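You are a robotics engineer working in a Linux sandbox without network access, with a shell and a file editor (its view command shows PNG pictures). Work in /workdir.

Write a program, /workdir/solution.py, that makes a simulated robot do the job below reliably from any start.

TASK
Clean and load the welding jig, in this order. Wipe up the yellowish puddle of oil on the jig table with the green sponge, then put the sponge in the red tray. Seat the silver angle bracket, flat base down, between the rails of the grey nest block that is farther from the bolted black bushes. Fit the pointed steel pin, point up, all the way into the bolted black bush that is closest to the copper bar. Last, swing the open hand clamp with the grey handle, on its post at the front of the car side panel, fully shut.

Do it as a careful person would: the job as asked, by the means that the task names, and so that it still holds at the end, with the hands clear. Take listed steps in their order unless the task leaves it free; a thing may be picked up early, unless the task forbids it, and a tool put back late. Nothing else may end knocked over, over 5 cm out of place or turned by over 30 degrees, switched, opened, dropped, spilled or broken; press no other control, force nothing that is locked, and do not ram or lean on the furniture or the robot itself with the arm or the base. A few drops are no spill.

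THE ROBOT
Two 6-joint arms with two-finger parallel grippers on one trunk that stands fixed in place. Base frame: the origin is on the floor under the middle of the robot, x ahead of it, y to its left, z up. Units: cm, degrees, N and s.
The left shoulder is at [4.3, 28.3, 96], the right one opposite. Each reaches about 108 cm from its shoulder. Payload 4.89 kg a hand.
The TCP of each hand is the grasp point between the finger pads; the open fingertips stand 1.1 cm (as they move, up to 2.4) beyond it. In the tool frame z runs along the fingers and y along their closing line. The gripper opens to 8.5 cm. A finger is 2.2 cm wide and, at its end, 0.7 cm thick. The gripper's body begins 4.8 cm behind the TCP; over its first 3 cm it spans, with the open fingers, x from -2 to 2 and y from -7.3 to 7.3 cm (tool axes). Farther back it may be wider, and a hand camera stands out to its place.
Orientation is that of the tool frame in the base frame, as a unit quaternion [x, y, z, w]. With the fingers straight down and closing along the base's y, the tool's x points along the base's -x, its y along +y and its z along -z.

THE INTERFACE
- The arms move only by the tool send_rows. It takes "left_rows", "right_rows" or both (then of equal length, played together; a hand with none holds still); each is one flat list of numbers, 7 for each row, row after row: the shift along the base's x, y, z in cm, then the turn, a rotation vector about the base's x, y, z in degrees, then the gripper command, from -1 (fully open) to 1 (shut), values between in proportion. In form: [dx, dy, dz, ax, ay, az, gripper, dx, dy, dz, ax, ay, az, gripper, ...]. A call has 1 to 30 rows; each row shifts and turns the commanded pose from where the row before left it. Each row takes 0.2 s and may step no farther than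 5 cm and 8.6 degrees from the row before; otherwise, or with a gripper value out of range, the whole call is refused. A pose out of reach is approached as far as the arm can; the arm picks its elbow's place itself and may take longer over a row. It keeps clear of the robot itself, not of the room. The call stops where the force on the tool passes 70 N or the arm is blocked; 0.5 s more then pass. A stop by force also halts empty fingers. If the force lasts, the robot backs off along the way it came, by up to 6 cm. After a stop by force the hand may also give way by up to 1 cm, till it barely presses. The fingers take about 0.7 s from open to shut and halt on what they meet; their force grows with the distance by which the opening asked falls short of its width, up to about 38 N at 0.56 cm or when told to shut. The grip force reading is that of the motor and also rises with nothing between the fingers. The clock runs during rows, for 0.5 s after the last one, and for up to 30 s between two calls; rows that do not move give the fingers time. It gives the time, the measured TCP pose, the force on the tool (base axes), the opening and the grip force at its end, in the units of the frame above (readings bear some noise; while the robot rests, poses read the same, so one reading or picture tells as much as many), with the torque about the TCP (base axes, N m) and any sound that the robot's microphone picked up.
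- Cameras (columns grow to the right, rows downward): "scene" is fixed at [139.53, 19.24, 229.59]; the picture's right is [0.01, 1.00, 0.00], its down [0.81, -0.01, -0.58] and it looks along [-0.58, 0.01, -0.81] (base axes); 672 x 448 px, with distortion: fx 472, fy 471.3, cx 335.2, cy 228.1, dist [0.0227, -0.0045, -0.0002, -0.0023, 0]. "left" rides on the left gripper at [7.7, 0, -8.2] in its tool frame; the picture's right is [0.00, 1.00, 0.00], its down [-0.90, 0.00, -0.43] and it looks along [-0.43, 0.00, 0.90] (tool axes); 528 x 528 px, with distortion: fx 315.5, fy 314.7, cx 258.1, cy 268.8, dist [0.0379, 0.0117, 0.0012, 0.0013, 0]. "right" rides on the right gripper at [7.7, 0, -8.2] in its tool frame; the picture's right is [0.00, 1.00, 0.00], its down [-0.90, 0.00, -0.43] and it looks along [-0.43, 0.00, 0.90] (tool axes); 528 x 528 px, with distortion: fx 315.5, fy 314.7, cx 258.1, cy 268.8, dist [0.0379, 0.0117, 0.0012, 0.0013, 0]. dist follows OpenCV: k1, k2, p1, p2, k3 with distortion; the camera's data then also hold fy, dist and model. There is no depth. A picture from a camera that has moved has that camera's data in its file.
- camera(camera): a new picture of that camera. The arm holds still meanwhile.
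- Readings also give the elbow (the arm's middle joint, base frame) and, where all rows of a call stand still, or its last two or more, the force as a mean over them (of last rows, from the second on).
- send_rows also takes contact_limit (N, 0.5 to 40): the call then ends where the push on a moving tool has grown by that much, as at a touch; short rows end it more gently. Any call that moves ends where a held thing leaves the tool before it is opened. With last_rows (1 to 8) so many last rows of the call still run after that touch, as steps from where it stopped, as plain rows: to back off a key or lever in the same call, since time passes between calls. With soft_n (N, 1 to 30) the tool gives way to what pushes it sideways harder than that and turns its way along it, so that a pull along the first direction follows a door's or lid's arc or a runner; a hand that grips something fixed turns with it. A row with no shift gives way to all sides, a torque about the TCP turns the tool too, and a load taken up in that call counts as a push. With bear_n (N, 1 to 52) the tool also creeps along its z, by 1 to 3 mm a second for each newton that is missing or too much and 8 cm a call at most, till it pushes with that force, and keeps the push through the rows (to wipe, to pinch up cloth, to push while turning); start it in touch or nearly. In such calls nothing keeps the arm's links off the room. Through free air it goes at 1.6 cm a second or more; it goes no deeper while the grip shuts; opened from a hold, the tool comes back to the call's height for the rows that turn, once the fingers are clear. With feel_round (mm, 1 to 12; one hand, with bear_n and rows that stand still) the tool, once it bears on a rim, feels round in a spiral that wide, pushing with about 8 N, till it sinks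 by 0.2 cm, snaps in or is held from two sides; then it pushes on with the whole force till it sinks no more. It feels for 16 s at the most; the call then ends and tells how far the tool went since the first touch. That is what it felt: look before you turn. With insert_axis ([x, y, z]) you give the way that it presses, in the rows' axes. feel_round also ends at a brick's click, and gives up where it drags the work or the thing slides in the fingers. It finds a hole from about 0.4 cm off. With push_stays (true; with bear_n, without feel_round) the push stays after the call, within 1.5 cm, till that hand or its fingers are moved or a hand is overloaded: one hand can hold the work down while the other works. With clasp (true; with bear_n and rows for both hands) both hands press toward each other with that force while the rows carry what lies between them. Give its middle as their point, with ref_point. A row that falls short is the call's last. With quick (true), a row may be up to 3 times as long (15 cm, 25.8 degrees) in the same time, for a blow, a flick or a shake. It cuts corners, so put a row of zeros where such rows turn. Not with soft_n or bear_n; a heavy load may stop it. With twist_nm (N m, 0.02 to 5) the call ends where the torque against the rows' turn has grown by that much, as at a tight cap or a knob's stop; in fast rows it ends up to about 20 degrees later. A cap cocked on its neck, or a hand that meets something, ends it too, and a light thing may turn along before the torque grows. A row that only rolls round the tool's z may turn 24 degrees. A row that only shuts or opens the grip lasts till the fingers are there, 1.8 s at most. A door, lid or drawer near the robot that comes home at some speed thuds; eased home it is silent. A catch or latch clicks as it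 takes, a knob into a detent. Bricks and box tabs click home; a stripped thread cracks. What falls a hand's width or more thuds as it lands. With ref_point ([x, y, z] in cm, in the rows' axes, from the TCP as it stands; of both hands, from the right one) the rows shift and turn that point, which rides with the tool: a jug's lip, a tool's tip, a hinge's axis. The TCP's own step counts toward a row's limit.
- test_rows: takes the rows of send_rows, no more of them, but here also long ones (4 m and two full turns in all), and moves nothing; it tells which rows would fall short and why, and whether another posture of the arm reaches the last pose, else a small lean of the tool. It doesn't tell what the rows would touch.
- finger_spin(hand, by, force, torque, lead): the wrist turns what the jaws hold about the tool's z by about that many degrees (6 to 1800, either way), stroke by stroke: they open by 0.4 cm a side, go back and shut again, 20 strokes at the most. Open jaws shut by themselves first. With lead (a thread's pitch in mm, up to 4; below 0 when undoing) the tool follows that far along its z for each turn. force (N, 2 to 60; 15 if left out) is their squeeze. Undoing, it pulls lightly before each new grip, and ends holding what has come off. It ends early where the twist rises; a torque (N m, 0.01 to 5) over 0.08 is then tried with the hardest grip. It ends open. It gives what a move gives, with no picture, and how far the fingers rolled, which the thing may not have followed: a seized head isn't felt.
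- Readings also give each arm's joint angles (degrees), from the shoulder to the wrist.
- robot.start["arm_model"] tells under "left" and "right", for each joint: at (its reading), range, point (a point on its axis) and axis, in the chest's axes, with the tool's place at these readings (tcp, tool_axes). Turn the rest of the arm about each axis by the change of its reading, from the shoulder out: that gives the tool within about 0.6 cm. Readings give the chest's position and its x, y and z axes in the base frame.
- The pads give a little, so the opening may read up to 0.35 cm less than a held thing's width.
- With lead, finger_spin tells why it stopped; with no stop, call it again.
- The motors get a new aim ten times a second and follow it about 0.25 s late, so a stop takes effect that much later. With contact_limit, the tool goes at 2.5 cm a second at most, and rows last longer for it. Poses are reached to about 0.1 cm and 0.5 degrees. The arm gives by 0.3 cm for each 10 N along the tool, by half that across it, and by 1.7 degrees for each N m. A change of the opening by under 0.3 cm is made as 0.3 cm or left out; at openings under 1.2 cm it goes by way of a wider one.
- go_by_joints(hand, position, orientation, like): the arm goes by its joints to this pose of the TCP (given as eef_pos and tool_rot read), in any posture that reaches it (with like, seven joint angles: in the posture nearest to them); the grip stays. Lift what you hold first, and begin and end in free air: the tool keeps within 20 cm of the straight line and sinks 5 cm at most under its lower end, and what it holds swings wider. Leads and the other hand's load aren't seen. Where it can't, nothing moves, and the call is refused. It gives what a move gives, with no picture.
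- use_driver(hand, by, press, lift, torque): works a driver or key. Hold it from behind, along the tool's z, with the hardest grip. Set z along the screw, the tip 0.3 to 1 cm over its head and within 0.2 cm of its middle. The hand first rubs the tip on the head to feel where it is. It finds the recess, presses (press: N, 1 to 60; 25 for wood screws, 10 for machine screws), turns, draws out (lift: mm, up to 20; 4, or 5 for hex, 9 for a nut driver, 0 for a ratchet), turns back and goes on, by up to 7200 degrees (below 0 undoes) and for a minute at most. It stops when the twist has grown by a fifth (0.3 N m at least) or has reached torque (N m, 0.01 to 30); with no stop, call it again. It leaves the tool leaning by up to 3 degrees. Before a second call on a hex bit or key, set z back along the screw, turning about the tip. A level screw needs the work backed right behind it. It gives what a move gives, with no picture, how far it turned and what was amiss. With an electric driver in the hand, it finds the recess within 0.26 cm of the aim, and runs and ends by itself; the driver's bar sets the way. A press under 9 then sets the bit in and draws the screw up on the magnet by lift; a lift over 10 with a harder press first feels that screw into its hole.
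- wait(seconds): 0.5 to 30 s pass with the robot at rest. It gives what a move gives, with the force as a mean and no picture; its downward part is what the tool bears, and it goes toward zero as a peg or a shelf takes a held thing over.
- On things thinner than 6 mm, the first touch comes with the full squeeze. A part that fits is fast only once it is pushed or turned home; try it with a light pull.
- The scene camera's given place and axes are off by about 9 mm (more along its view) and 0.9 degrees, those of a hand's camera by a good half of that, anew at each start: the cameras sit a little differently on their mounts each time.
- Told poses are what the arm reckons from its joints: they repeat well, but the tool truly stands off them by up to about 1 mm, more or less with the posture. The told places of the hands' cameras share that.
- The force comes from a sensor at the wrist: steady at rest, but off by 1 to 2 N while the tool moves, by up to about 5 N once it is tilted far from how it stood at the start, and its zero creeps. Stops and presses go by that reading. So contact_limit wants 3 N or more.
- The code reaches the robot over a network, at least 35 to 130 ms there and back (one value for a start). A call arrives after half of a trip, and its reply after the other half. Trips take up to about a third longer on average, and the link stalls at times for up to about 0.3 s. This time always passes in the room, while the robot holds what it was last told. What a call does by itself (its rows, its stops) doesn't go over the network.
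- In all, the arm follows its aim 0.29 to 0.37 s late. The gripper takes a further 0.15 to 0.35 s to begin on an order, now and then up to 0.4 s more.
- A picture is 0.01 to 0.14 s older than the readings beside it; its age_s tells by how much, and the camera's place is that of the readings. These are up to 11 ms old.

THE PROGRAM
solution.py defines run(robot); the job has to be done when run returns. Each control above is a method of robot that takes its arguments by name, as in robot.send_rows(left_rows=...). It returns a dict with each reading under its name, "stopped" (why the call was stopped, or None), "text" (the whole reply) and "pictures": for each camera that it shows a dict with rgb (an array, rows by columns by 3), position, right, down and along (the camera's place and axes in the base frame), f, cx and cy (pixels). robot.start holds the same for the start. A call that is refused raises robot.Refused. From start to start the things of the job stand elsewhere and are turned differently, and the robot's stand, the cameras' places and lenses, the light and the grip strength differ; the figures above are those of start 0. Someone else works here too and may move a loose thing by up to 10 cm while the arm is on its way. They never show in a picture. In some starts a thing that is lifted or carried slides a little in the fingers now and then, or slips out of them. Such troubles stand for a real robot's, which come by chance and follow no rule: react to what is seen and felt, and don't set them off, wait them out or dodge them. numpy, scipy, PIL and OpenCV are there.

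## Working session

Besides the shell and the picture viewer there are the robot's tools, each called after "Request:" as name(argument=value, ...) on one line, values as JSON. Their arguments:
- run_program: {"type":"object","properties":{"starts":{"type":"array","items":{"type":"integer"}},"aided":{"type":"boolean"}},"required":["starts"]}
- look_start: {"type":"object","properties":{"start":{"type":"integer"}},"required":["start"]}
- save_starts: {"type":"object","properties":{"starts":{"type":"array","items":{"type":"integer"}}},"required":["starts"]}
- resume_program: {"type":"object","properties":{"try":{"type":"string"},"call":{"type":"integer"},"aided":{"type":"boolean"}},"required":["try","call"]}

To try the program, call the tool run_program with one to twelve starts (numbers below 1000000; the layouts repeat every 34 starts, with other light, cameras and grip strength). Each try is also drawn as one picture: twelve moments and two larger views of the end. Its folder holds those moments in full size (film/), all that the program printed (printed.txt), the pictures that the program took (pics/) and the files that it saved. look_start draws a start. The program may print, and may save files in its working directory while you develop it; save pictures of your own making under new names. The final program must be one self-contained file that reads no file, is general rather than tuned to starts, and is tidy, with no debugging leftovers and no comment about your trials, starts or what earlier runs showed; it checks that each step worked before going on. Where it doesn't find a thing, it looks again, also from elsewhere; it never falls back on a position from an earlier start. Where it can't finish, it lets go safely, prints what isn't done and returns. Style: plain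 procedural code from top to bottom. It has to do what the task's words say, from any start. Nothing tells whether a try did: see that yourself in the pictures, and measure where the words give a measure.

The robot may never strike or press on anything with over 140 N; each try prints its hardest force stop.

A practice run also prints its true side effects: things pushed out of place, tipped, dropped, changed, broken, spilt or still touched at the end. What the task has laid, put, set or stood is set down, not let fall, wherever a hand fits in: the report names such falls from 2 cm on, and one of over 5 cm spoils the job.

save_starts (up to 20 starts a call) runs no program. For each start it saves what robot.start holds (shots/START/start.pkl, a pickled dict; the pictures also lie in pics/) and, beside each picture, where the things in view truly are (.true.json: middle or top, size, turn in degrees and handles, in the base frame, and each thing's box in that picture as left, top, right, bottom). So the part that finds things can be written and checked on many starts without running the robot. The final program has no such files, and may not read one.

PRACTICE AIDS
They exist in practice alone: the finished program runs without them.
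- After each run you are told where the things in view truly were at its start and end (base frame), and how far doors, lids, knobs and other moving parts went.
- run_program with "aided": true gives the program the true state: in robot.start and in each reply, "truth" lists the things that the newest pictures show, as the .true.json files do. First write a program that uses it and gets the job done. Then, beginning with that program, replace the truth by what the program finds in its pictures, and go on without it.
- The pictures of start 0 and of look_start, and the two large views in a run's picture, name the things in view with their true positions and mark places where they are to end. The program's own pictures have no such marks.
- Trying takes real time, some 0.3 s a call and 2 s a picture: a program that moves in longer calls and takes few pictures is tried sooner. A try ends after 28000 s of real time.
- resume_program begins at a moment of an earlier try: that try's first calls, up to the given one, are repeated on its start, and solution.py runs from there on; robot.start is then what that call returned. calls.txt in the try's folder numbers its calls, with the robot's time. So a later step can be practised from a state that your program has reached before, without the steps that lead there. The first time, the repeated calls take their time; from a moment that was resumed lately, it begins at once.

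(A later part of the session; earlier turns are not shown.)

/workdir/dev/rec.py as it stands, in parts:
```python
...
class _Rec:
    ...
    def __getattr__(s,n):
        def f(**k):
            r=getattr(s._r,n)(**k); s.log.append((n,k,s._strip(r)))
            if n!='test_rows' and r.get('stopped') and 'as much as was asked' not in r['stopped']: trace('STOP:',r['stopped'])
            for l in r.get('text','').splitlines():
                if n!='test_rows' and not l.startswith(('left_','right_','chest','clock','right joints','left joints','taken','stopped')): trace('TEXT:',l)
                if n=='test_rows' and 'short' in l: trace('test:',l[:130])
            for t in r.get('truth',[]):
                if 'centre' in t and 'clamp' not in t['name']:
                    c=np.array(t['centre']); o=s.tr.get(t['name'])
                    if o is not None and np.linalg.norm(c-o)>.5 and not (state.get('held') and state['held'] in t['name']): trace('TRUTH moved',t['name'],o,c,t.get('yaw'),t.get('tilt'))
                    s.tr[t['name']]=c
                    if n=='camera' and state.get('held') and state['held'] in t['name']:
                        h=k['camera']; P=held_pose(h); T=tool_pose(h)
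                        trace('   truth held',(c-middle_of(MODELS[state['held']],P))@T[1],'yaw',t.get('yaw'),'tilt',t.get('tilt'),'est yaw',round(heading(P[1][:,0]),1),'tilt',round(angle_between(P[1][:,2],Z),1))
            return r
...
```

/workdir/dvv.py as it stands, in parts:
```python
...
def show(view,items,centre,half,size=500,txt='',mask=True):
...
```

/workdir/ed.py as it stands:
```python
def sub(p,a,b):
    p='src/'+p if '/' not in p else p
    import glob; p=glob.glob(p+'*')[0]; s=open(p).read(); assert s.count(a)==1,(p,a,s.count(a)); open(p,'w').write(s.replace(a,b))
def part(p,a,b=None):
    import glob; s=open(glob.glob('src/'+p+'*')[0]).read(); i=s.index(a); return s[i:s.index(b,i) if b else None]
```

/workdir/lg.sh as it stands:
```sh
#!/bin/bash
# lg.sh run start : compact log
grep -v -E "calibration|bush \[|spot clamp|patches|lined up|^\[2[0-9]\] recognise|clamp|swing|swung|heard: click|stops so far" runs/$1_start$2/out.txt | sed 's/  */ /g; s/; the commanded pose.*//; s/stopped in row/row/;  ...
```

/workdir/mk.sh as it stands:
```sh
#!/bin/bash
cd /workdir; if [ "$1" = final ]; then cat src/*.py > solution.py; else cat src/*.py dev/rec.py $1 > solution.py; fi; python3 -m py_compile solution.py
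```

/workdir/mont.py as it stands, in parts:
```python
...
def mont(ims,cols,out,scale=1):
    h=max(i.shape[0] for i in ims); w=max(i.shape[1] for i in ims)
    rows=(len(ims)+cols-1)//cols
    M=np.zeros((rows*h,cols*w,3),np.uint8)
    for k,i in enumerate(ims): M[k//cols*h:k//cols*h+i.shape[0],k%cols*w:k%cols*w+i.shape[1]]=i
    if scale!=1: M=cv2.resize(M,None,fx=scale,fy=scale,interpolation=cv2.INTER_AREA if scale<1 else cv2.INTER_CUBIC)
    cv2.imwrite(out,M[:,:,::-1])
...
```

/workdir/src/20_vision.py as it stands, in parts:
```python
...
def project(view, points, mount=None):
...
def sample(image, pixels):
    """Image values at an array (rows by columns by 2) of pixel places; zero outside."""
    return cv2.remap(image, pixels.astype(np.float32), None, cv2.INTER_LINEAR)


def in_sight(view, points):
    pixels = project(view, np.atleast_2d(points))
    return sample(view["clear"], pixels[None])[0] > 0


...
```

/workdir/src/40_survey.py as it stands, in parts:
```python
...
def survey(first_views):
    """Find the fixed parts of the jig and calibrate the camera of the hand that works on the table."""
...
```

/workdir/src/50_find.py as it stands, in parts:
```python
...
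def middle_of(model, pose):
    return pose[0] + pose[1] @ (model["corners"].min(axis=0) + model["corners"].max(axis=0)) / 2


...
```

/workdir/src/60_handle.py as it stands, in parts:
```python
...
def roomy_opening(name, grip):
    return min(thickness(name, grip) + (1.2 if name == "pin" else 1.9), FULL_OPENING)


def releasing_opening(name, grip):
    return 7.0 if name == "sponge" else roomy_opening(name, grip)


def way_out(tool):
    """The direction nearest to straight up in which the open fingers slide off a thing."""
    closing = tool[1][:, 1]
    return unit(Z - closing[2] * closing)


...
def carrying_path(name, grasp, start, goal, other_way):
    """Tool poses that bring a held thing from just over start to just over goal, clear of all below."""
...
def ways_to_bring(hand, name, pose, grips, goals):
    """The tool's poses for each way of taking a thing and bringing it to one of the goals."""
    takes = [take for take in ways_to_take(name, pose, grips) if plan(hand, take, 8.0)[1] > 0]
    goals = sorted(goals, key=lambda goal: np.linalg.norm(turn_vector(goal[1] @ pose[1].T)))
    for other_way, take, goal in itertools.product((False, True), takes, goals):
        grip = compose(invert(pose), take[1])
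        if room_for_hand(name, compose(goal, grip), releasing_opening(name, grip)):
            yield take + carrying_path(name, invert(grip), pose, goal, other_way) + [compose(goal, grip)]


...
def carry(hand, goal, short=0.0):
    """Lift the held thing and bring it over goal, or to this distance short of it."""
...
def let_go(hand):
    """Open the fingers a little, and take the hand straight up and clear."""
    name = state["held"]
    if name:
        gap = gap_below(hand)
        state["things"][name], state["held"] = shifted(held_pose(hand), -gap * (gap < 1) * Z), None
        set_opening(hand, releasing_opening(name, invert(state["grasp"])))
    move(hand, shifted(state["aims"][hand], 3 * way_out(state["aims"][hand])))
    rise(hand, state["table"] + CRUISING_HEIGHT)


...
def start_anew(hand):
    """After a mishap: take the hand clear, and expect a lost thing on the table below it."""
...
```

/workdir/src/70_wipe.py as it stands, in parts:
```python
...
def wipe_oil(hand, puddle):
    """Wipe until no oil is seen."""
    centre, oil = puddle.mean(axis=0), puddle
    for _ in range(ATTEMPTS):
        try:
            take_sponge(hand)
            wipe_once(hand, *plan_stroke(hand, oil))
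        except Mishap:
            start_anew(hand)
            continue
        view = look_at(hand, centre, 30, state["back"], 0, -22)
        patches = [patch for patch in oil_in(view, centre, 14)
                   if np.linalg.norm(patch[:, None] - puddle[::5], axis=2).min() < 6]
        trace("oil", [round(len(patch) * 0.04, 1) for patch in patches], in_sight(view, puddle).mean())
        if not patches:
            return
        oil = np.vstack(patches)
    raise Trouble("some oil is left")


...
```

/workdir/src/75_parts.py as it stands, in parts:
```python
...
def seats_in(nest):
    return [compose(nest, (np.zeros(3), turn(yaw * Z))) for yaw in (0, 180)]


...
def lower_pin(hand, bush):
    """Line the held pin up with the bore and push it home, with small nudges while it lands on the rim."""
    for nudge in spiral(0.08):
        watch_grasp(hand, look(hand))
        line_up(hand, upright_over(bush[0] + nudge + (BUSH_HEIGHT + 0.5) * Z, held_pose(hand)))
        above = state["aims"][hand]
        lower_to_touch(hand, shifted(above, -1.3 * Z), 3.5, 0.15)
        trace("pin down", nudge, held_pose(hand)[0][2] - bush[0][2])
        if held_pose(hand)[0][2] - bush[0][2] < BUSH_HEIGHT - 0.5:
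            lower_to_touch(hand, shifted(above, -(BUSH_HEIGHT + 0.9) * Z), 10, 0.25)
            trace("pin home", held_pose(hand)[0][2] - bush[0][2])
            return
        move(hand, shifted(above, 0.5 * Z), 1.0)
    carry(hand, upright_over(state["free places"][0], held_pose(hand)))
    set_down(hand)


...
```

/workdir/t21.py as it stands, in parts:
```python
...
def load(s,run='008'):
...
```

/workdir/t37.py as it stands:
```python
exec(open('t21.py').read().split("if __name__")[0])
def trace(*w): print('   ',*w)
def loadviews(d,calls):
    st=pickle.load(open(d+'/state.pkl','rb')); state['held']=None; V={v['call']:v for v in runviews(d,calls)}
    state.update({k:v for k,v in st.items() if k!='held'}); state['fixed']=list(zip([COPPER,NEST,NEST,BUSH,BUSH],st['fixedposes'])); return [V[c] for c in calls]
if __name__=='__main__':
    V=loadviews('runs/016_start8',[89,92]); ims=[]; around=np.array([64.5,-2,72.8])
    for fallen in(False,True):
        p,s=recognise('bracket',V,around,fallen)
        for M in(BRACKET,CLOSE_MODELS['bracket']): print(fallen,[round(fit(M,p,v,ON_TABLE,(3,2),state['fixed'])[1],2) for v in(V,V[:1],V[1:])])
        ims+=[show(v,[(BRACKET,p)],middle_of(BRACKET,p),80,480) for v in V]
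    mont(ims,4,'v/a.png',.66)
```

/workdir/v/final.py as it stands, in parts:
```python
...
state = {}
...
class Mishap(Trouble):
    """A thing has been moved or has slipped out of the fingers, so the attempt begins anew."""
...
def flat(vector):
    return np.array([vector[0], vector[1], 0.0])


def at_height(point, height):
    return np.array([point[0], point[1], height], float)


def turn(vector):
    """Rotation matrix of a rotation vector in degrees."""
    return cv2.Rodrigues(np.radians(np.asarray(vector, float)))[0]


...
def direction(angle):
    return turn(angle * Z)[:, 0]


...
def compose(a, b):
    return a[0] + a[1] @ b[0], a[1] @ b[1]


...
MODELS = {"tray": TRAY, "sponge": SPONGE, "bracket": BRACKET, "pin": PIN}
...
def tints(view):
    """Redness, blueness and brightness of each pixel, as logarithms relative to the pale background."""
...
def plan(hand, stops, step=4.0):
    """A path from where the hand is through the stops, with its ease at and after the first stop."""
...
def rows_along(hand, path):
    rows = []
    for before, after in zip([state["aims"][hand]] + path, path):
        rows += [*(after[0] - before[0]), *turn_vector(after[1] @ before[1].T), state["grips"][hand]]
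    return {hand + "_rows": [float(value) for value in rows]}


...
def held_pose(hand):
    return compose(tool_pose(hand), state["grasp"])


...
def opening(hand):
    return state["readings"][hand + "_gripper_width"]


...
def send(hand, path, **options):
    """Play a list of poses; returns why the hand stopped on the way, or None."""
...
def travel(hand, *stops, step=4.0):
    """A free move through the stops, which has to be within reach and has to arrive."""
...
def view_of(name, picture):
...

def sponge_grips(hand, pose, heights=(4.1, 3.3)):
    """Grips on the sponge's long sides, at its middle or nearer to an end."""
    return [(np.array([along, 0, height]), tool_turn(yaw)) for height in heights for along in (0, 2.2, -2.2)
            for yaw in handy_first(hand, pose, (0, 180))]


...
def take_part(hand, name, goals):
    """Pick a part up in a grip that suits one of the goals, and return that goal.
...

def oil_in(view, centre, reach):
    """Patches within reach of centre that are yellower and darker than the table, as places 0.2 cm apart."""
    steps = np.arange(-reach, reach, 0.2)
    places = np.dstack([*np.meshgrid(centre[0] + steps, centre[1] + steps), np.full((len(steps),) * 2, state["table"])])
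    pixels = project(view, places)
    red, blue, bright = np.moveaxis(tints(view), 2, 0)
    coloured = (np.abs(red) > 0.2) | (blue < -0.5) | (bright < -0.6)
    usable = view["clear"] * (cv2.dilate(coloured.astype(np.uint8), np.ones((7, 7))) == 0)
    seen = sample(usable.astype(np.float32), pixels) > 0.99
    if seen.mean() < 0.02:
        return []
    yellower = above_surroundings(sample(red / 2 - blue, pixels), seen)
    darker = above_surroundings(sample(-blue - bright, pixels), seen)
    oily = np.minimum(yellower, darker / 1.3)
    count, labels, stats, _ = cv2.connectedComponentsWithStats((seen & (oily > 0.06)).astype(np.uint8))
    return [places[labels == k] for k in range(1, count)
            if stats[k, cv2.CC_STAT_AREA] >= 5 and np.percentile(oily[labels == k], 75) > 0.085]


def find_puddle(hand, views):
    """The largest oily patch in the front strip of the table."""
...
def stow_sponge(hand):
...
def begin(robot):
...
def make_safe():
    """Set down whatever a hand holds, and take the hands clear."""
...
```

View /workdir/v/a.png

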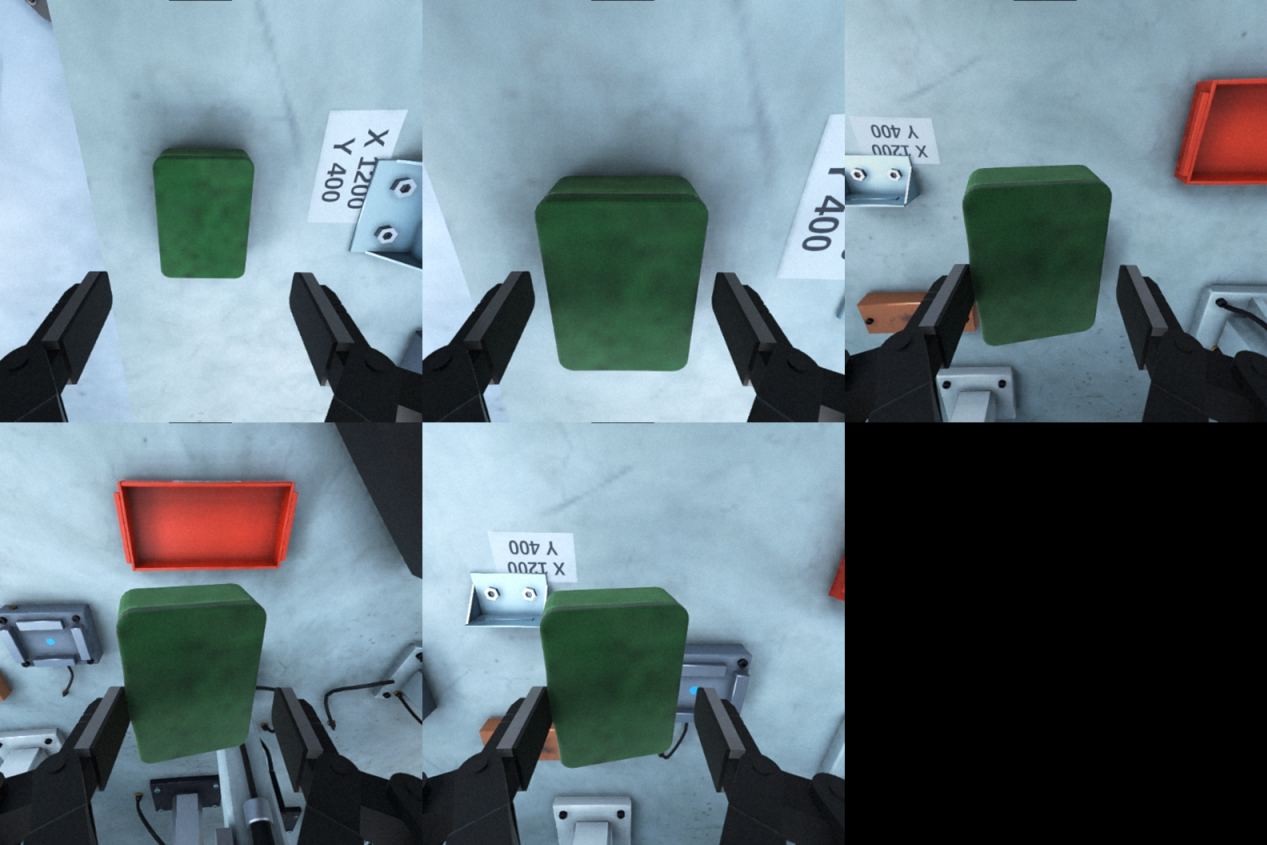

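```bash
cd /workdir && cat > e9.py <<'E'
from ed import *
sub('60',part('60','def releasing_opening','def way_out'),'')
sub('60','releasing_opening(name, grip)):','roomy_opening(name, grip)):')
sub('60','releasing_opening(name, invert','roomy_opening(name, invert')
sub('60','"""Open the fingers a little, and take','"""Open the fingers, and take')
sub('65','heights=(4.1, 3.3)','heights=(4.1,)')
sub('70',part('70','def oil_in','    if seen.mean() < 0.02'),'''def on_bare_table(view, pixels):
    """Which of these pixels show the table top, away from anything dark or strongly coloured."""
    red, blue, bright = np.moveaxis(tints(view), 2, 0)
    coloured = (np.abs(red) > 0.2) | (blue < -0.5) | (bright < -0.6)
    usable = view["clear"] * (cv2.dilate(coloured.astype(np.uint8), np.ones((7, 7))) == 0)
    return sample(usable.astype(np.float32), pixels) > 0.99


def oil_in(view, centre, reach):
    """Patches within reach of centre that are yellower and darker than the table, as places 0.2 cm apart."""
    steps = np.arange(-reach, reach, 0.2)
    places = np.dstack([*np.meshgrid(centre[0] + steps, centre[1] + steps), np.full((len(steps),) * 2, state["table"])])
    pixels = project(view, places)
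    red, blue, bright = np.moveaxis(tints(view), 2, 0)
    seen = on_bare_table(view, pixels)
''')
sub('70','''        trace("oil", [round(len(patch) * 0.04, 1) for patch in patches], in_sight(view, puddle).mean())
        if not patches:
            return
        oil = np.vstack(patches)
''','''        trace("oil", [round(len(patch) * 0.04, 1) for patch in patches], on_bare_table(view, project(view, puddle)[None]).mean())
        if patches:
            oil = np.vstack(patches)
        elif on_bare_table(view, project(view, puddle)[None]).mean() > 0.75:
            return
''')
E
python3 e9.py; cat > t50.py <<'E'
exec(open('t37.py').read().split("if __name__=='__main__':\n    V=load")[0])
import re
def trace(*w): pass
ims=[]
for d in sorted(glob.glob('runs/018*'))+sorted(glob.glob('runs/017*'))+sorted(glob.glob('runs/016*')):
    log=pickle.load(open(d+'/log.pkl','rb')); first=[i for i,(n,k,r) in enumerate(log) if n=='camera'][:2]
    n=[int(l[1:].split(']')[0]) for l in open(d+'/out.txt') if '] oil' in l][-1]
    V=loadviews(d,first+[n])
    P=[patch for view in V[:2] for patch in oil_in(view, state["strip"][1], 55) if 100 < len(patch) < 3500 and np.ptp(patch, axis=0).max() < 18 and abs((patch.mean(axis=0) - state["strip"][1]) @ direction(state["back"])) < 16]
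    if not P: print(d,'none'); continue
    pud=max(P,key=len); print(d,on_bare_table(V[2],project(V[2],pud)[None]).mean())
    im=show(V[2],[],pud.mean(0),130,260,d[5:],mask=False); ims.append(im)
mont(ims[:15],5,'v/a.png',1)
E
python3 t50.py
```

```text
runs/018_start34 0.9961649089165868
runs/018_start44 0.9970845481049563
runs/018_start49 1.0
runs/018_start62 1.0
runs/018_start67 0.9981203007518797
runs/018_start92 0.9923002887391723
runs/017_start30 0.8557894736842105
runs/017_start32 0.9971455756422455
runs/017_start8 0.999009900990099
runs/016_start15 1.0
runs/016_start17 0.9876190476190476
runs/016_start29 1.0
runs/016_start30 0.8504098360655737
runs/016_start32 0.9980842911877394
runs/016_start8 1.0
```

View /workdir/v/a.png

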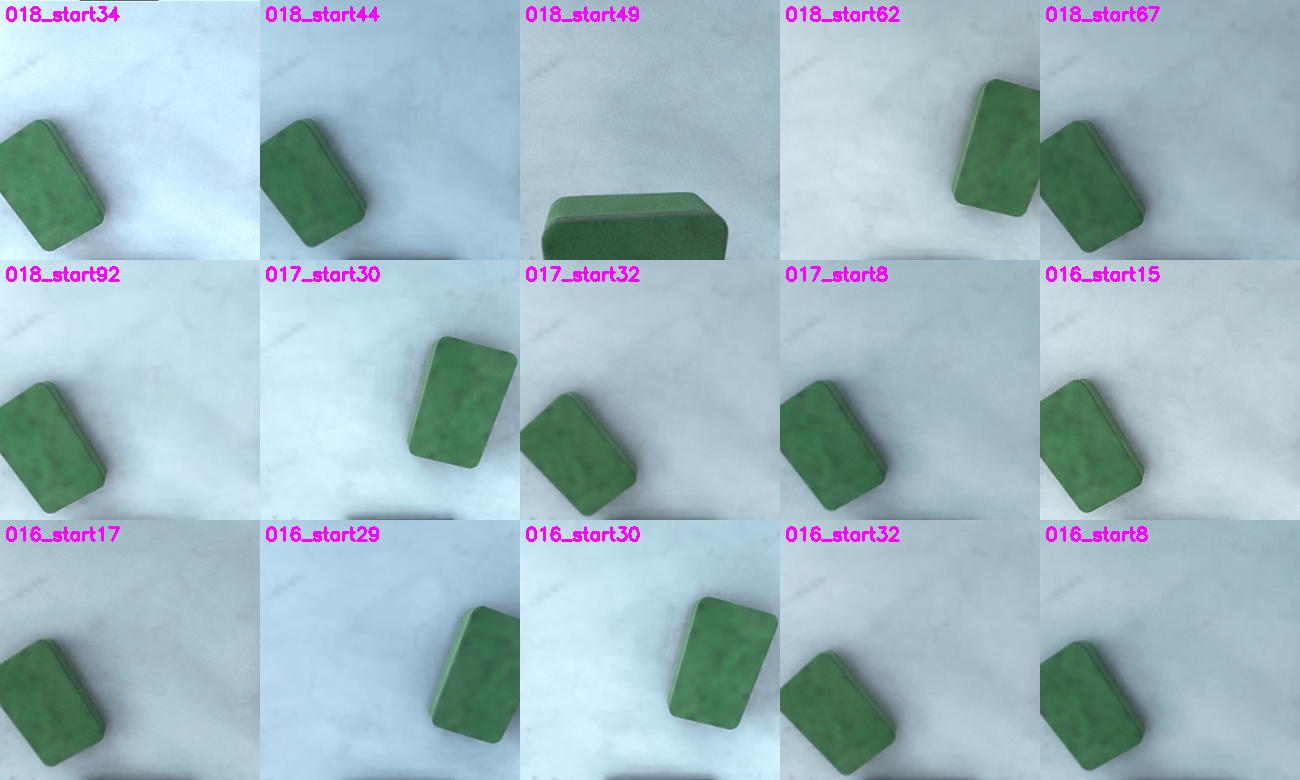

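```bash
cd /workdir && cat > t51.py <<'E'
exec(open('t37.py').read().split("if __name__=='__main__':\n    V=load")[0])
def trace(*w): pass
ims=[]
for d in ('runs/017_start30','runs/016_start29','runs/018_start34'):
    log=pickle.load(open(d+'/log.pkl','rb')); cams=[i for i,(n,k,r) in enumerate(log) if n=='camera']
    n=[int(l[1:].split(']')[0]) for l in open(d+'/out.txt') if '] oil' in l][-1]; m=[int(l[1:].split(']')[0]) for l in open(d+'/out.txt') if '] seated' in l][-1]; k=[int(l[1:].split(']')[0]) for l in open(d+'/out.txt') if '] sponge in tray' in l][-1]
    V=loadviews(d,[cams[0],n,k,cams[cams.index(m)-1],m]); c=state['free places'][1]
    steps=np.arange(-13,13,.1); places=np.dstack([*np.meshgrid(c[0]+steps,c[1]+steps),np.full((len(steps),)*2,state['table'])])
    for v in V:
        px=project(v,places); t=tints(v); y=sample(t[...,0]/2-t[...,1],px); seen=on_bare_table(v,px)
        y=cv2.GaussianBlur(y,(0,0),1.5); y=y-np.median(y[seen]) if seen.any() else y
        im=cv2.applyColorMap(np.clip(128+y*700,0,255).astype(np.uint8),cv2.COLORMAP_VIRIDIS)[:,:,::-1].copy(); im[~seen]=0; cv2.putText(im,d[5:]+' '+str(v['call']),(3,14),0,.45,(255,255,255)); ims.append(im)
mont(ims,5,'v/a.png',1)
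E
python3 t51.py
```

```text
(no output)
```

View /workdir/v/a.png

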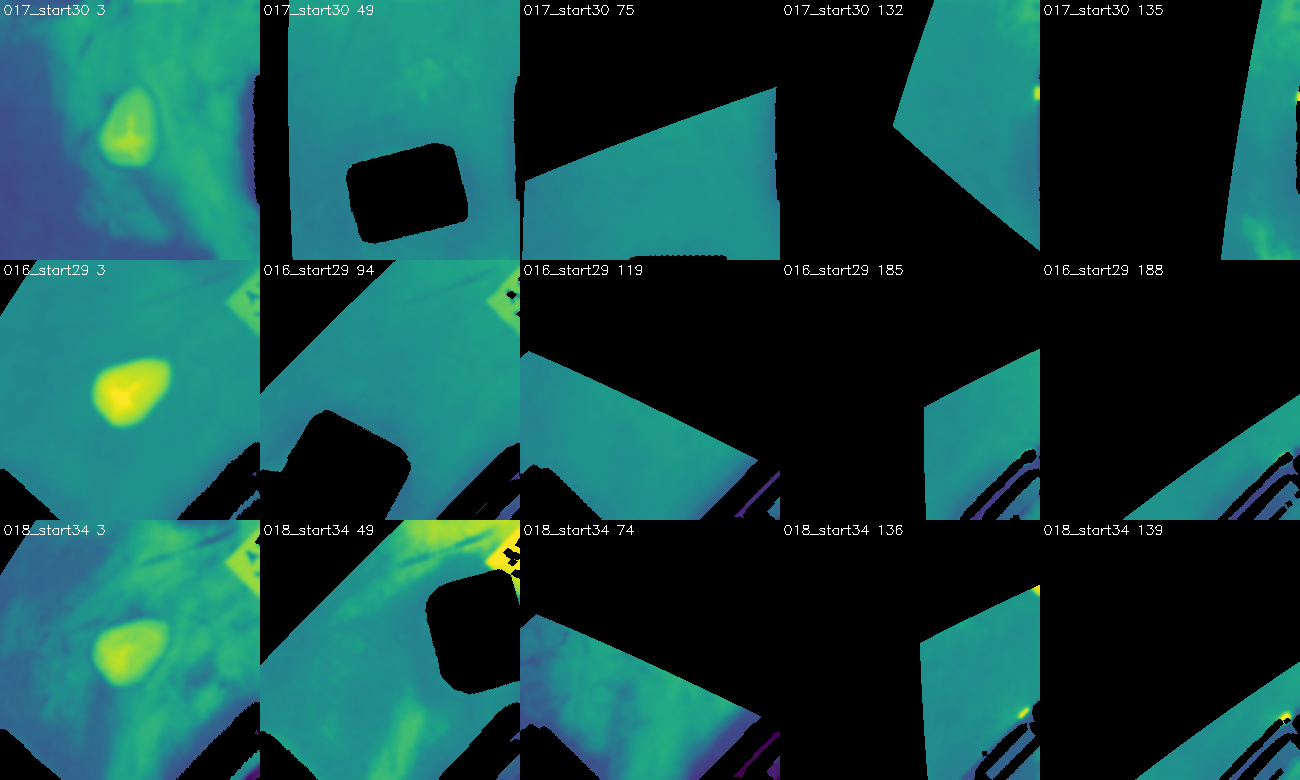

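```bash
cd /workdir && sed -i 's/\[None\]).mean() > 0.75:/[None]).mean() > 0.5:/' src/70_wipe.py && cat > t52.py <<'E'
import pickle,numpy as np,glob,re,sys
from scipy.spatial.transform import Rotation as R
np.set_printoptions(precision=2,suppress=True)
what=sys.argv[1]
for d in sorted(glob.glob('runs/01[1678]_*')):
    L=[l for l in open(d+'/out.txt') if what+' down' in l]
    if len(L)<2: continue
    log=pickle.load(open(d+'/log.pkl','rb')); st=pickle.load(open(d+'/state.pkl','rb')); b=np.radians(st['back']); V=np.array([np.cos(b),np.sin(b),0]); U=np.cross(V,[0,0,1]); J=np.array([U,V,[0,0,1]])
    print(d)
    for l in L:
        n=int(l[1:].split(']')[0]); r=log[n][2]; p=[x[2] for x in log[:n] if 'right_moment' in x[2]][-1]
        F=J@(np.array(r['right_contact_force'])-p['right_contact_force']); M=J@(np.array(r['right_moment'])-p['right_moment'])
        t=[t for t in r.get('truth',[]) if ('gusset' if what=='bracket' else 'locating') in t['name']]; g=[t for t in r.get('truth',[]) if ('left bracket nest' if what=='bracket' else 'left pin bush') in t['name']]
        tcp=J@(np.array(r['right_eef_pos'])-st['fixedposes'][1 if what=='bracket' else 3][0])
        print('  ',l.split()[-1],'F',F,'M',M*100,'tcp',tcp, 'arm U,V',np.array([-M[1],M[0]])*100/F[2]+tcp[:2] if F[2]>1 else '')
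E
python3 t52.py bracket | cut -c1-150
```

```text
runs/011_start16
   1.37 F [ 0.07 -0.21  2.  ] M [6.36 6.37 0.  ] tcp [-0.04  1.16  4.17] arm U,V [-3.23  4.34]
   1.35 F [-0.14  0.85  0.8 ] M [-5.66 -0.   -3.  ] tcp [-0.01  1.14  4.16] arm U,V 
   1.36 F [-0.42 -0.14  2.4 ] M [ 2.83 -8.48 -1.  ] tcp [-0.03  1.2   4.16] arm U,V [3.5  2.38]
   1.37 F [-0.28 -0.57  1.6 ] M [ 9.9  -7.07  1.  ] tcp [-0.04  1.22  4.17] arm U,V [4.38 7.41]
   0.14 F [ 0.35 -0.07  1.4 ] M [2.12 3.54 3.  ] tcp [-0.07  1.05  2.95] arm U,V [-2.59  2.57]
runs/011_start30
   0.71 F [ 0.4 -0.1 -0.3] M [4. 5. 2.] tcp [0.06 0.99 3.76] arm U,V 
   -0.03 F [ 0.1 -0.1  1.6] M [1. 1. 0.] tcp [0.02 1.01 3.02] arm U,V [-0.6   1.63]
runs/011_start6
   0.72 F [0.14 0.14 0.4 ] M [-3.54  0.71  3.  ] tcp [0.   0.94 3.73] arm U,V 
   1.22 F [-0.21 -0.21  1.9 ] M [ 2.83  1.41 -1.  ] tcp [-0.08  1.1   4.15] arm U,V [-0.83  2.59]
   1.25 F [ 0.28 -0.14  2.4 ] M [-4.95  6.37  3.  ] tcp [-0.03  1.16  4.18] arm U,V [-2.69 -0.9 ]
   0.03 F [-0.07 -0.21  2.2 ] M [ 2.12  0.71 -1.  ] tcp [-0.06  1.09  2.96] arm U,V [-0.38  2.06]
runs/016_start32
   1.21 F [0.35 0.78 1.8 ] M [-8.49 -1.4   1.  ] tcp [0.07 1.1  4.36] arm U,V [ 0.85 -3.61]
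   1.21 F [-0.28 -0.71  1.8 ] M [14.84 -7.79 -1.  ] tcp [0.05 1.05 4.36] arm U,V [4.38 9.3 ]
   1.22 F [ 0.42 -0.    2.2 ] M [-2.83 -5.65  4.  ] tcp [0.07 1.09 4.36] arm U,V [ 2.64 -0.19]
   1.2 F [ 0.49 -0.35  2.  ] M [2.83 4.24 2.  ] tcp [-0.    1.05  4.34] arm U,V [-2.12  2.47]
   0.01 F [-0.85  0.85  1.7 ] M [-10.63 -20.49  -2.  ] tcp [-0.02  0.92  3.15] arm U,V [12.04 -5.33]
runs/017_start30
   1.17 F [ 0.  -0.2  0.3] M [1. 0. 0.] tcp [-0.05  0.76  4.14] arm U,V 
   1.23 F [-0.2  0.3  0.6] M [-8. -2. -1.] tcp [0.11 0.8  4.2 ] arm U,V 
   -0.01 F [-0.7 -0.   2.1] M [ 1. -5. -2.] tcp [0.07 0.85 2.96] arm U,V [2.45 1.32]
runs/018_start34
   0.64 F [-0.28  0.57  1.6 ] M [-12.72  -9.91  -1.  ] tcp [-0.07  0.84  3.64] arm U,V [ 6.12 -7.11]
   1.3 F [ 0.28 -0.14  1.4 ] M [-2.83  5.65  1.  ] tcp [-0.1   1.04  4.04] arm U,V [-4.14 -0.99]
   1.36 F [-0.57  0.14  1.8 ] M [ -2.82 -12.73   1.  ] tcp [0.02 1.07 4.09] arm U,V [ 7.09 -0.49]
   1.33 F [0.  0.  1.8] M [-2.12  2.12  4.  ] tcp [-0.15  1.1   4.07] arm U,V [-1.33 -0.08]
   1.29 F [-0.07 -0.35  2.1 ] M [-0.71  7.78 -5.  ] tcp [-0.1   0.95  4.03] arm U,V [-3.8   0.61]
   0.14 F [-0.57 -0.    2.  ] M [-12.72 -12.74  -1.  ] tcp [0.04 0.97 2.87] arm U,V [ 6.41 -5.39]
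runs/018_start92
   1.17 F [-0.21 -0.21  0.4 ] M [-0.   -4.24  0.  ] tcp [-0.09  0.85  4.07] arm U,V 
   0.0 F [0.28 0.42 1.8 ] M [-2.83 -1.41  1.  ] tcp [-0.07  0.98  2.9 ] arm U,V [ 0.71 -0.59]
```

```bash
cd /workdir && ./lg.sh 018 92 | sed -n '/locate pin/,$p' | grep -v -E "truth held|in hand"; ./lg.sh 018 62 | sed -n '/locate bracket/,/seated/p' | grep -v -E "truth held|in hand"
```

```text
[113] locate pin [76.42 -2.77 71.07] 0.68
[114] way pin True lean 40.0 40.0 yaw -115.88 -115.94 1.8 24.89
[117] still pin [-0.07 -0.07 0. ] 0.89
[122] still pin [-0.01 -0.01 0. ] 0.88
[124] gripped [-0.03 0.01 0. ] 0.81
[126] STOP: row 6 (right hand): the held thing left the tool
[131] locate pin [86.19 -5.72 71.07] 0.0
[134] recognise pin poses_fallen 104 0.65 [86.18 -6.45 72.29] 97
[141] way pin False lean 25.0 25.0 yaw 156.53 180.0 1.8 23.24
[144] still pin [-0.09 -0.05 0. ] 0.65
[147] still pin [-0.1 0.04 0. ] 0.52
[150] gripped [ 0.02 -0.09 0. ] 0.57
[159] locate pin [53.53 -1.96 72.78] 0.69
[162] recognise pin poses_fallen 110 0.65 [57.52 -2.05 72.29] 97
[162] recognise pin poses_fallen 110 0.65 [57.52 -2.05 72.29] 97
[163] way pin True lean 45.0 52.0 yaw -1.02 -0.0 1.8 24.78
[166] still pin [ 0.1 -0.04 0. ] 0.61
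[169] still pin [-0.07 0.01 0. ] 0.58
[171] gripped [ 0.04 -0.03 0. ] 0.55
[174] bush 0.65 [-0.04 0.02 0. ]
[180] pin down [0. 0. 0.] 2.24
[181] pin home 0.06
[190] fitted 0.72 [-0.03 0.01 0.05] 0.13
[82] locate bracket [ 48.92 -57. 71.01] 0.64
[83] way bracket True lean 15.0 15.0 yaw -0.13 -0.04 8.0 24.38
[86] still bracket [-0.03 0.04 0. ] 0.64
[90] still bracket [-0.01 0.01 0. ] 0.63
[92] gripped [-0.05 0.12 0. ] 0.62
[93] STOP: row 2 (right hand): the held thing left the tool
[99] locate bracket [ 49.29 -55.9 71.01] 0.68
[100] way bracket True lean 15.0 15.0 yaw 0.47 -0.04 8.0 24.34
[103] still bracket [-0. 0.04 0. ] 0.69
[107] still bracket [-0.02 0.01 0. ] 0.67
[109] gripped [-0.03 0.13 0. ] 0.71
[112] nest 0.53 [ 0.01 -0.01 0. ] [0. 0. 0.09]
[119] bracket down [0. 0. 0.] 0.11
[128] seated 0.71 [-0.02 -0.07 -0.1 ] 2.88
```

```bash
cd /workdir && timeout 570 python3 t22.py bracket,pin,bracket_back 6 | cut -c1-150
```

```text
bracket {'direct': 42, 'spare': 0, 'fail': 0} max t 0.5
pin {'direct': 42, 'spare': 0, 'fail': 0} max t 32.9
bracket_back {'direct': 28, 'spare': 5, 'fail': 9} max t 7.2
   0 bracket_back U16 V-7 head -112 gap 5.7 fail   NONE t1.9
   0 bracket_back U26 V-9 head 67 gap 4.1 spare  th8.0 lean 30->29 yaw 22->0 ease 20 n13 hmax 1.2 t2.4
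   1 bracket_back U17 V-11 head 76 gap 7.0 spare  th8.0 lean 30->29 yaw 31->0 ease 20 n12 hmax 1.3 t3.8
   1 bracket_back U22 V-11 head -104 gap 8.0 spare  th8.0 lean 30->30 yaw -149->-90 ease 0 n16 hmax 1.4 t5.2
   15 bracket_back U24 V-11 head -136 gap 5.4 fail   NONE t1.7
   24 bracket_back U22 V-13 head -85 gap 8.1 fail   NONE t3.1
   24 bracket_back U14 V-16 head -97 gap 9.0 fail   NONE t3.0
   28 bracket_back U29 V-6 head 136 gap 1.1 fail   NONE t7.2
   29 bracket_back U26 V-16 head -146 gap 5.8 fail   NONE t2.2
   29 bracket_back U20 V-11 head -127 gap 9.5 fail   NONE t2.0
   29 bracket_back U22 V-1 head -29 gap 3.9 fail   NONE t1.7
   32 bracket_back U24 V-11 head -40 gap 6.6 spare  th8.0 lean 30->30 yaw -84->-90 ease 20 n12 hmax 1.2 t3.2
   32 bracket_back U17 V-13 head -50 gap 8.4 spare  th8.0 lean 30->29 yaw -95->-90 ease 20 n11 hmax 2.6 t3.6
   32 bracket_back U20 V-12 head -68 gap 9.4 fail   NONE t3.0
```

```bash
cd /workdir && cat > dev/droploop.py <<'E'

# dev only: the harness lets parts fall all along their way, to exercise the recovery code
def _drop_along(hand,goal,share):
    start=compose(state['aims'][hand],state['grasp'])
    paths=[carrying_path(state['held'],state['grasp'],start,goal,o) for o in(False,True)]
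    path=max(paths,key=lambda p:min(plan(hand,p)[1],5)); travel(hand,path[0],step=2.0)
    k=max(2,int(len(path)*share+.5)); full=plan(hand,path[1:k+2])[0]; rows=rows_along(hand,full[:-4] ) if len(full)>4 else None
    if rows: send(hand,full[:-4])
    state['grips'][hand]=float(np.clip(1-2*(opening(hand)+1.2)/8.5,-1,1))
    trace('FAULT drop',state['held'],middle_of(MODELS[state['held']],held_pose(hand)))
    send(hand,full[-4:]+[full[-1]]*2); raise Mishap('dropped')
def _run(robot):
    rng=np.random.default_rng(int(robot.start['pictures']['scene']['rgb'].astype(np.int64).sum())); begin(robot)
    first_views={name:view_of(name,picture) for name,picture in robot.start['pictures'].items()}
    hand,nest,bush,views=survey(list(first_views.values())); puddle=find_puddle(hand,views)
    state['free places']=[at_height(state['things']['sponge'][0],state['table']),puddle.mean(axis=0)]
    stow_sponge(hand); res=[]
    for name,goals,finish,where,N in(('bracket',seats_in(nest),seat_bracket,nest,NB),('pin',[(bush[0],turn(yaw*Z)) for yaw in range(0,360,30)],fit_pin,bush,NP)):
        home=state['things'][name]; n=bad=0
        try:
            while n<N and bad<6:
                try:
                    goal=take_part(hand,name,goals); n+=1; bad=0
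                    if np.linalg.norm(flat(held_pose(hand)[0]-goal[0]))<7:
                        carry(hand,(home[0],goal[1]))
                    _drop_along(hand,goal,rng.uniform(.35,1))
                except Mishap as e:
                    trace('MISHAP',e); bad+=1; start_anew(hand)
                    t=[t for t in robot.log[-1][2].get('truth',[]) if ('gusset' if name=='bracket' else 'locating') in t['name']]
            finish(hand,where); res.append(f'{name} ok {n}')
        except Trouble as e:
            res.append(f'{name} FAILED after {n}: {e}'); make_safe()
    print(res)
NB,NP=4,5
E
python3 - <<'E'
import sys; sys.path.insert(0,'/workdir')
import os; os.chdir('/workdir')
s=open('dev/rec.py').read()
s=s.replace("                    if n=='camera' and state.get('held')","                    if n=='camera' and not state.get('held') and ('gusset' in t['name'] or 'locating' in t['name']) and (s.tr.get('c'+t['name']) is None or np.linalg.norm(c-s.tr['c'+t['name']])>.3): s.tr['c'+t['name']]=c; trace('TRUTH seen',t['name'],c,t.get('yaw'),t.get('tilt'))\n                    if n=='camera' and state.get('held')")
open('dev/rec.py','w').write(s)
E
./mk.sh dev/droploop.py
```

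```text
(no output)
```

Request:
run_program(starts=[35,68,96], aided=true)

```text
start 35: the program ran to its end; ended at 597 s after 382 calls; force stops 0; side effects: pad was laid on the spill, not wiped over it; picture: runs/019_start35/film.png
truly, at the start (base frame, cm): scouring sponge middle [53.7, -12.7, 72.6]; shim tray middle [29.0, 26.2, 72.5], turned -45.0 degrees; gusset bracket middle [64.3, -2.1, 72.8], turned -45.0 degrees; left bracket nest top [57.3, 20.5, 74.0], turned -45.0 degrees; locating pin middle [72.8, -13.4, 75.0], turned -45.0 degrees; left pin bush top [95.5, -20.5, 71.0], turned -45.0 degrees; front middle hand clamp middle [45.2, 48.1, 125.0], turned to 75.0 degrees (shut 0.0, open 75.0)
truly, at the end (base frame, cm): scouring sponge middle [29.0, 26.1, 73.0]; shim tray middle [29.0, 26.2, 72.5], turned -45.0 degrees; gusset bracket middle [57.3, 20.5, 75.8], turned -46.0 degrees; left bracket nest top [57.3, 20.5, 74.0], turned -45.0 degrees; locating pin middle [95.4, -20.6, 75.0], turned 59.0 degrees; left pin bush top [95.5, -20.5, 71.0], turned -45.0 degrees; front middle hand clamp middle [45.2, 48.1, 125.0], turned to 75.0 degrees (shut 0.0, open 75.0)
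truly, parts that move: front middle hand clamp turns from 0 (shut) to 75 (open) degrees: 75 at the start, 75 to 75 on the way, 75 at the end
['bracket ok 4', 'pin ok 5']
ok cpu 158

start 68: the program ran to its end; ended at 1261 s after 636 calls; force stops 0; side effects: pad was laid on the spill, not wiped over it; picture: runs/019_start68/film.png
truly, at the start (base frame, cm): scouring sponge middle [53.7, -5.6, 72.6]; shim tray middle [29.0, 33.2, 72.5], turned -45.0 degrees; gusset bracket middle [64.3, 5.0, 72.8], turned -45.0 degrees; left bracket nest top [57.3, 27.6, 74.0], turned -45.0 degrees; locating pin middle [72.8, -6.3, 75.0], turned -45.0 degrees; left pin bush top [95.5, -13.4, 71.0], turned -45.0 degrees; front middle hand clamp middle [45.2, 55.2, 125.0], turned to 75.0 degrees (shut 0.0, open 75.0)
truly, at the end (base frame, cm): scouring sponge middle [29.1, 33.3, 73.0]; shim tray middle [29.0, 33.2, 72.5], turned -45.0 degrees; gusset bracket middle [63.5, 19.9, 74.7], turned -46.0 degrees; left bracket nest top [57.3, 27.6, 74.0], turned -45.0 degrees; locating pin middle [95.5, -13.3, 75.0], turned -117.0 degrees; left pin bush top [95.5, -13.4, 71.0], turned -45.0 degrees; front middle hand clamp middle [45.2, 55.2, 125.0], turned to 75.0 degrees (shut 0.0, open 75.0)
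truly, parts that move: front middle hand clamp turns from 0 (shut) to 75 (open) degrees: 75 at the start, 75 to 75 on the way, 75 at the end
['bracket FAILED after 3: the bracket is not seated', 'pin ok 5']
ok cpu 592

start 96: the program ran to its end; ended at 894 s after 613 calls; force stops 0; side effects: pad was laid on the spill, not wiped over it; picture: runs/019_start96/film.png
truly, at the start (base frame, cm): scouring sponge middle [34.0, -57.0, 72.6]; shim tray middle [44.0, -12.0, 72.5], turned -90.0 degrees; gusset bracket middle [49.0, -57.0, 72.8], turned -90.0 degrees; left bracket nest top [60.0, -36.0, 74.0], turned -90.0 degrees; locating pin middle [47.0, -71.0, 75.0], turned -90.0 degrees; left pin bush top [58.0, -92.0, 71.0], turned -90.0 degrees; front middle hand clamp middle [71.0, -8.0, 125.0], turned to 75.0 degrees (shut 0.0, open 75.0); front left hand clamp middle [78.4, 29.7, 119.4], turned to -0.0 degrees (shut 0.0, open 75.0)
truly, at the end (base frame, cm): scouring sponge middle [44.1, -12.0, 73.0]; shim tray middle [44.0, -12.0, 72.5], turned -90.0 degrees; gusset bracket middle [60.0, -36.0, 75.8], turned 90.0 degrees; left bracket nest top [60.0, -36.0, 74.0], turned -90.0 degrees; locating pin middle [55.7, -86.4, 72.2], turned -142.0 degrees; left pin bush top [58.0, -92.0, 71.0], turned -90.0 degrees; front middle hand clamp middle [71.0, -8.0, 125.0], turned to 75.0 degrees (shut 0.0, open 75.0); front left hand clamp middle [78.4, 29.7, 119.4], turned to -0.0 degrees (shut 0.0, open 75.0)
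truly, parts that move: front middle hand clamp turns from 0 (shut) to 75 (open) degrees: 75 at the start, 75 to 75 on the way, 75 at the end; front left hand clamp turns from 0 (shut) to 75 (open) degrees: -0 at the start, -0 to -0 on the way, -0 at the end
['bracket ok 4', 'pin FAILED after 3: the pin is not in the bush']
ok cpu 232
```

```bash
cd /workdir; ./lg.sh 019 68 | sed -n '/locate bracket/,/locate pin/p' | grep -v -E "truth held|in hand|TRUTH moved" | head -75
```

```text
[51] locate bracket [64.32 4.96 71.03] 0.59
[52] way bracket True lean 15.0 15.0 yaw 44.87 44.9 8.0 48.9
[55] still bracket [0.05 0.01 0. ] 0.64
[59] still bracket [-0.05 -0.02 0. ] 0.61
[61] gripped [ 0.03 -0.05 0. ] 0.76
[63] FAULT drop bracket [63.16 8.69 76.69]
[64] MISHAP dropped
[70] TRUTH seen gusset bracket [62.9 9.8 72.8] -46.0 0
[70] locate bracket [61.03 16.47 71.03] 0.07
[73] recognise bracket poses_standing 425 0.66 [62.91 9.76 72.83] 0
[74] way bracket True lean 15.0 15.0 yaw 44.66 44.9 8.0 48.89
[77] still bracket [-0.02 0.06 0. ] 0.65
[81] still bracket [ 0. -0.01 0. ] 0.65
[83] gripped [0.01 0.02 0. ] 0.73
[85] FAULT drop bracket [59.55 20.44 78.12]
[86] MISHAP dropped
[92] TRUTH seen gusset bracket [64. 18.8 72.8] -42.0 0
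[92] locate bracket [57.17 27.54 71.03] 0.39
[95] recognise bracket poses_standing 411 0.64 [63.98 18.75 72.83] 0
[95] recognise bracket poses_standing 412 0.64 [63.97 18.75 72.83] 0
[96] way bracket True lean 0.0 0.0 yaw -41.64 -45.1 0.25 21.75
[99] still bracket [-0.06 -0.03 0. ] 0.61
[103] still bracket [-0.02 0.01 0. ] 0.56
[105] gripped [-0.03 -0.13 0. ] 0.62
[107] FAULT drop bracket [62.79 20.1 78.17]
[108] MISHAP dropped
[113] TRUTH seen gusset bracket [63.5 19.9 74.7] -46.0 32
[113] locate bracket [58.26 26.3 71.03] 0.37
[125] recognise bracket poses_standing 91 0.43 [63.48 21.1 72.83] 0
[125] recognise bracket poses_standing 119 0.42 [59.55 4.05 72.83] 0
[128] locate bracket [59.62 3.95 71.03] 0.42
[131] recognise bracket poses_standing 146 0.39 [59.61 3.95 72.83] 0
[132] way bracket True lean 15.0 15.0 yaw 45.09 44.9 8.0 52.15
[135] still bracket [-0.49 0.42 0. ] 0.32
[140] still bracket [ 0.08 -0.16 0. ] 0.37
[142] gripped [-0.09 -0.26 0. ] 0.02
[142] MISHAP the bracket is not in the fingers
[148] locate bracket [59.41 4.21 71.03] 0.38
[151] recognise bracket poses_standing 148 0.39 [59.19 4.42 72.83] 0
[152] way bracket True lean 15.0 15.0 yaw 44.99 44.9 8.0 52.15
[155] still bracket [-0.11 -0.01 0. ] 0.32
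[159] still bracket [ 0.13 -0.2 0. ] 0.39
[162] gripped [-0.03 -0.35 0. ] 0.02
[162] MISHAP the bracket is not in the fingers
[168] locate bracket [59.43 4.21 71.03] 0.38
[171] recognise bracket poses_standing 148 0.39 [59.22 4.41 72.83] 0
[172] way bracket True lean 15.0 15.0 yaw 45.11 44.9 8.0 52.15
[175] still bracket [-0.06 -0.06 0. ] 0.33
[180] still bracket [ 0.03 -0.13 0. ] 0.38
[182] gripped [-0.04 -0.2 0. ] 0.02
[182] MISHAP the bracket is not in the fingers
[188] locate bracket [59.4 4.22 71.03] 0.4
[191] recognise bracket poses_standing 153 0.39 [59.19 4.42 72.83] 0
[192] way bracket True lean 15.0 15.0 yaw 45.09 44.9 8.0 52.15
[195] still bracket [-0.03 -0.08 0. ] 0.32
[199] still bracket [ 0.03 -0.17 0. ] 0.39
[202] gripped [ 0.09 -0.07 0. ] 0.0
[202] MISHAP the bracket is not in the fingers
[208] locate bracket [59.44 4.18 71.03] 0.39
[211] recognise bracket poses_standing 151 0.39 [59.17 4.44 72.83] 0
[212] way bracket True lean 15.0 15.0 yaw 45.07 44.9 8.0 52.15
[215] still bracket [-0.11 0.01 0. ] 0.32
[220] still bracket [ 0.14 -0.24 0. ] 0.37
[223] gripped [-0.04 -0.19 0. ] 0.03
[223] MISHAP the bracket is not in the fingers
[229] locate bracket [59.28 4.35 71.03] 0.38
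[232] recognise bracket poses_standing 150 0.39 [59.19 4.42 72.83] 0
[233] way bracket True lean 15.0 15.0 yaw 45.07 44.9 8.0 52.15
[236] still bracket [-0.11 -0.01 0. ] 0.33
[241] still bracket [ 0.03 -0.11 0. ] 0.38
[243] gripped [ 0.02 -0.26 0. ] 0.02
[249] locate bracket [59.23 4.38 71.03] 0.38
[252] recognise bracket poses_standing 149 0.39 [59.18 4.41 72.83] 0
[253] way bracket True lean 15.0 15.0 yaw 45.05 44.9 8.0 52.15
[256] still bracket [-0.01 -0.09 0. ] 0.32
```

```bash
cd /workdir && ./lg.sh 019 96 | sed -n '/locate pin/,$p' | grep -v -E "truth held|in hand|TRUTH moved" | head -64
```

```text
[319] locate pin [ 46.93 -71.05 70.98] 0.68
[320] way pin True lean 40.0 40.0 yaw 179.62 179.77 1.8 20.89
[323] still pin [-0.04 0.07 0. ] 0.89
[327] still pin [0. 0.02 0. ] 0.84
[329] gripped [0. 0.04 0. ] 0.8
[331] FAULT drop pin [ 54.4 -85. 80.36]
[332] MISHAP dropped
[337] TRUTH seen locating pin [ 48.9 -86.1 72.2] -78.0 98
[337] locate pin [ 57.12 -92.29 70.98] 0.0
[340] recognise pin poses_fallen 131 0.64 [ 48.88 -86.08 72.2 ] 97
[341] way pin True lean 30.0 67.0 yaw 10.0 -120.0 1.8 29.28
[344] still pin [ 0.06 -0.05 0. ] 0.7
[349] still pin [0.35 0.05 0. ] 0.63
[352] gripped [-0.1 -0.1 0. ] 0.55
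[354] FAULT drop pin [ 53.49 -89.3 77.29]
[355] MISHAP dropped
[361] TRUTH seen locating pin [ 52.3 -84.9 72.2] -146.0 98
[361] locate pin [ 54.4 -90.75 70.98] 0.0
[364] recognise pin poses_fallen 64 0.47 [ 52.08 -84.93 72.2 ] 97
[365] way pin True lean 30.0 67.0 yaw -56.01 -120.0 1.8 29.28
[368] still pin [ 0.01 -0.2 0. ] 0.7
[372] still pin [ 0.25 -0.26 0. ] 0.59
[375] gripped [-0.07 -0.03 0. ] 0.51
[379] FAULT drop pin [ 51.01 -78.19 79.57]
[380] MISHAP dropped
[385] TRUTH seen locating pin [ 55.7 -86.4 72.2] -142.0 98
[385] locate pin [ 54.18 -84.94 70.98] 0.0
[388] recognise pin poses_fallen 69 0.54 [ 55.68 -86.43 72.2 ] 97
[389] way pin True lean 45.0 52.0 yaw -62.01 -60.0 1.8 20.6
[392] still pin [-0.12 -0.09 0. ] 0.58
[395] MISHAP the fingers met something on their way to the pin
[400] locate pin [ 53.76 -82.94 72.69] 0.58
[403] recognise pin poses_fallen 79 0.55 [ 55.7 -86.42 72.2 ] 97
[404] way pin True lean 45.0 52.0 yaw -60.59 -60.0 1.8 16.96
[407] still pin [-0.08 -0.08 0. ] 0.61
[410] MISHAP the fingers met something on their way to the pin
[415] locate pin [ 53.75 -82.96 72.69] 0.6
[418] recognise pin poses_fallen 79 0.55 [ 55.7 -86.45 72.2 ] 97
[419] way pin True lean 45.0 52.0 yaw -61.8 -60.0 1.8 19.99
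[422] still pin [-0.13 -0.09 0. ] 0.58
[425] MISHAP the fingers met something on their way to the pin
[430] locate pin [ 53.8 -82.93 72.69] 0.6
[433] recognise pin poses_fallen 79 0.55 [ 55.7 -86.42 72.2 ] 97
[434] way pin True lean 45.0 52.0 yaw -61.13 -60.0 1.8 18.26
[437] still pin [-0.11 -0.09 0. ] 0.61
[441] MISHAP the fingers met something on their way to the pin
[446] locate pin [ 53.8 -82.92 72.69] 0.59
[449] recognise pin poses_fallen 79 0.55 [ 55.71 -86.42 72.2 ] 97
[450] way pin True lean 45.0 52.0 yaw -61.04 -60.0 1.8 17.98
[453] still pin [-0.11 -0.06 0. ] 0.59
[456] MISHAP the fingers met something on their way to the pin
[461] locate pin [ 53.79 -82.94 72.69] 0.58
[464] recognise pin poses_fallen 75 0.53 [ 55.71 -86.45 72.2 ] 97
[465] way pin True lean 45.0 52.0 yaw -61.59 -60.0 1.8 19.36
[468] still pin [-0.11 -0.06 0. ] 0.57
[476] locate pin [ 53.75 -82.94 72.69] 0.59
[479] recognise pin poses_fallen 80 0.55 [ 55.69 -86.43 72.2 ] 97
[480] way pin True lean 45.0 52.0 yaw -61.09 -60.0 1.8 18.3
[483] still pin [-0.06 -0.06 0. ] 0.59
[491] locate pin [ 53.76 -82.9 72.69] 0.57
[494] recognise pin poses_fallen 74 0.53 [ 55.67 -86.41 72.2 ] 97
[495] way pin True lean 45.0 52.0 yaw -62.04 -60.0 1.8 20.8
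[498] still pin [-0.1 -0.12 0. ] 0.57
[506] locate pin [ 53.79 -82.95 72.69] 0.58
```

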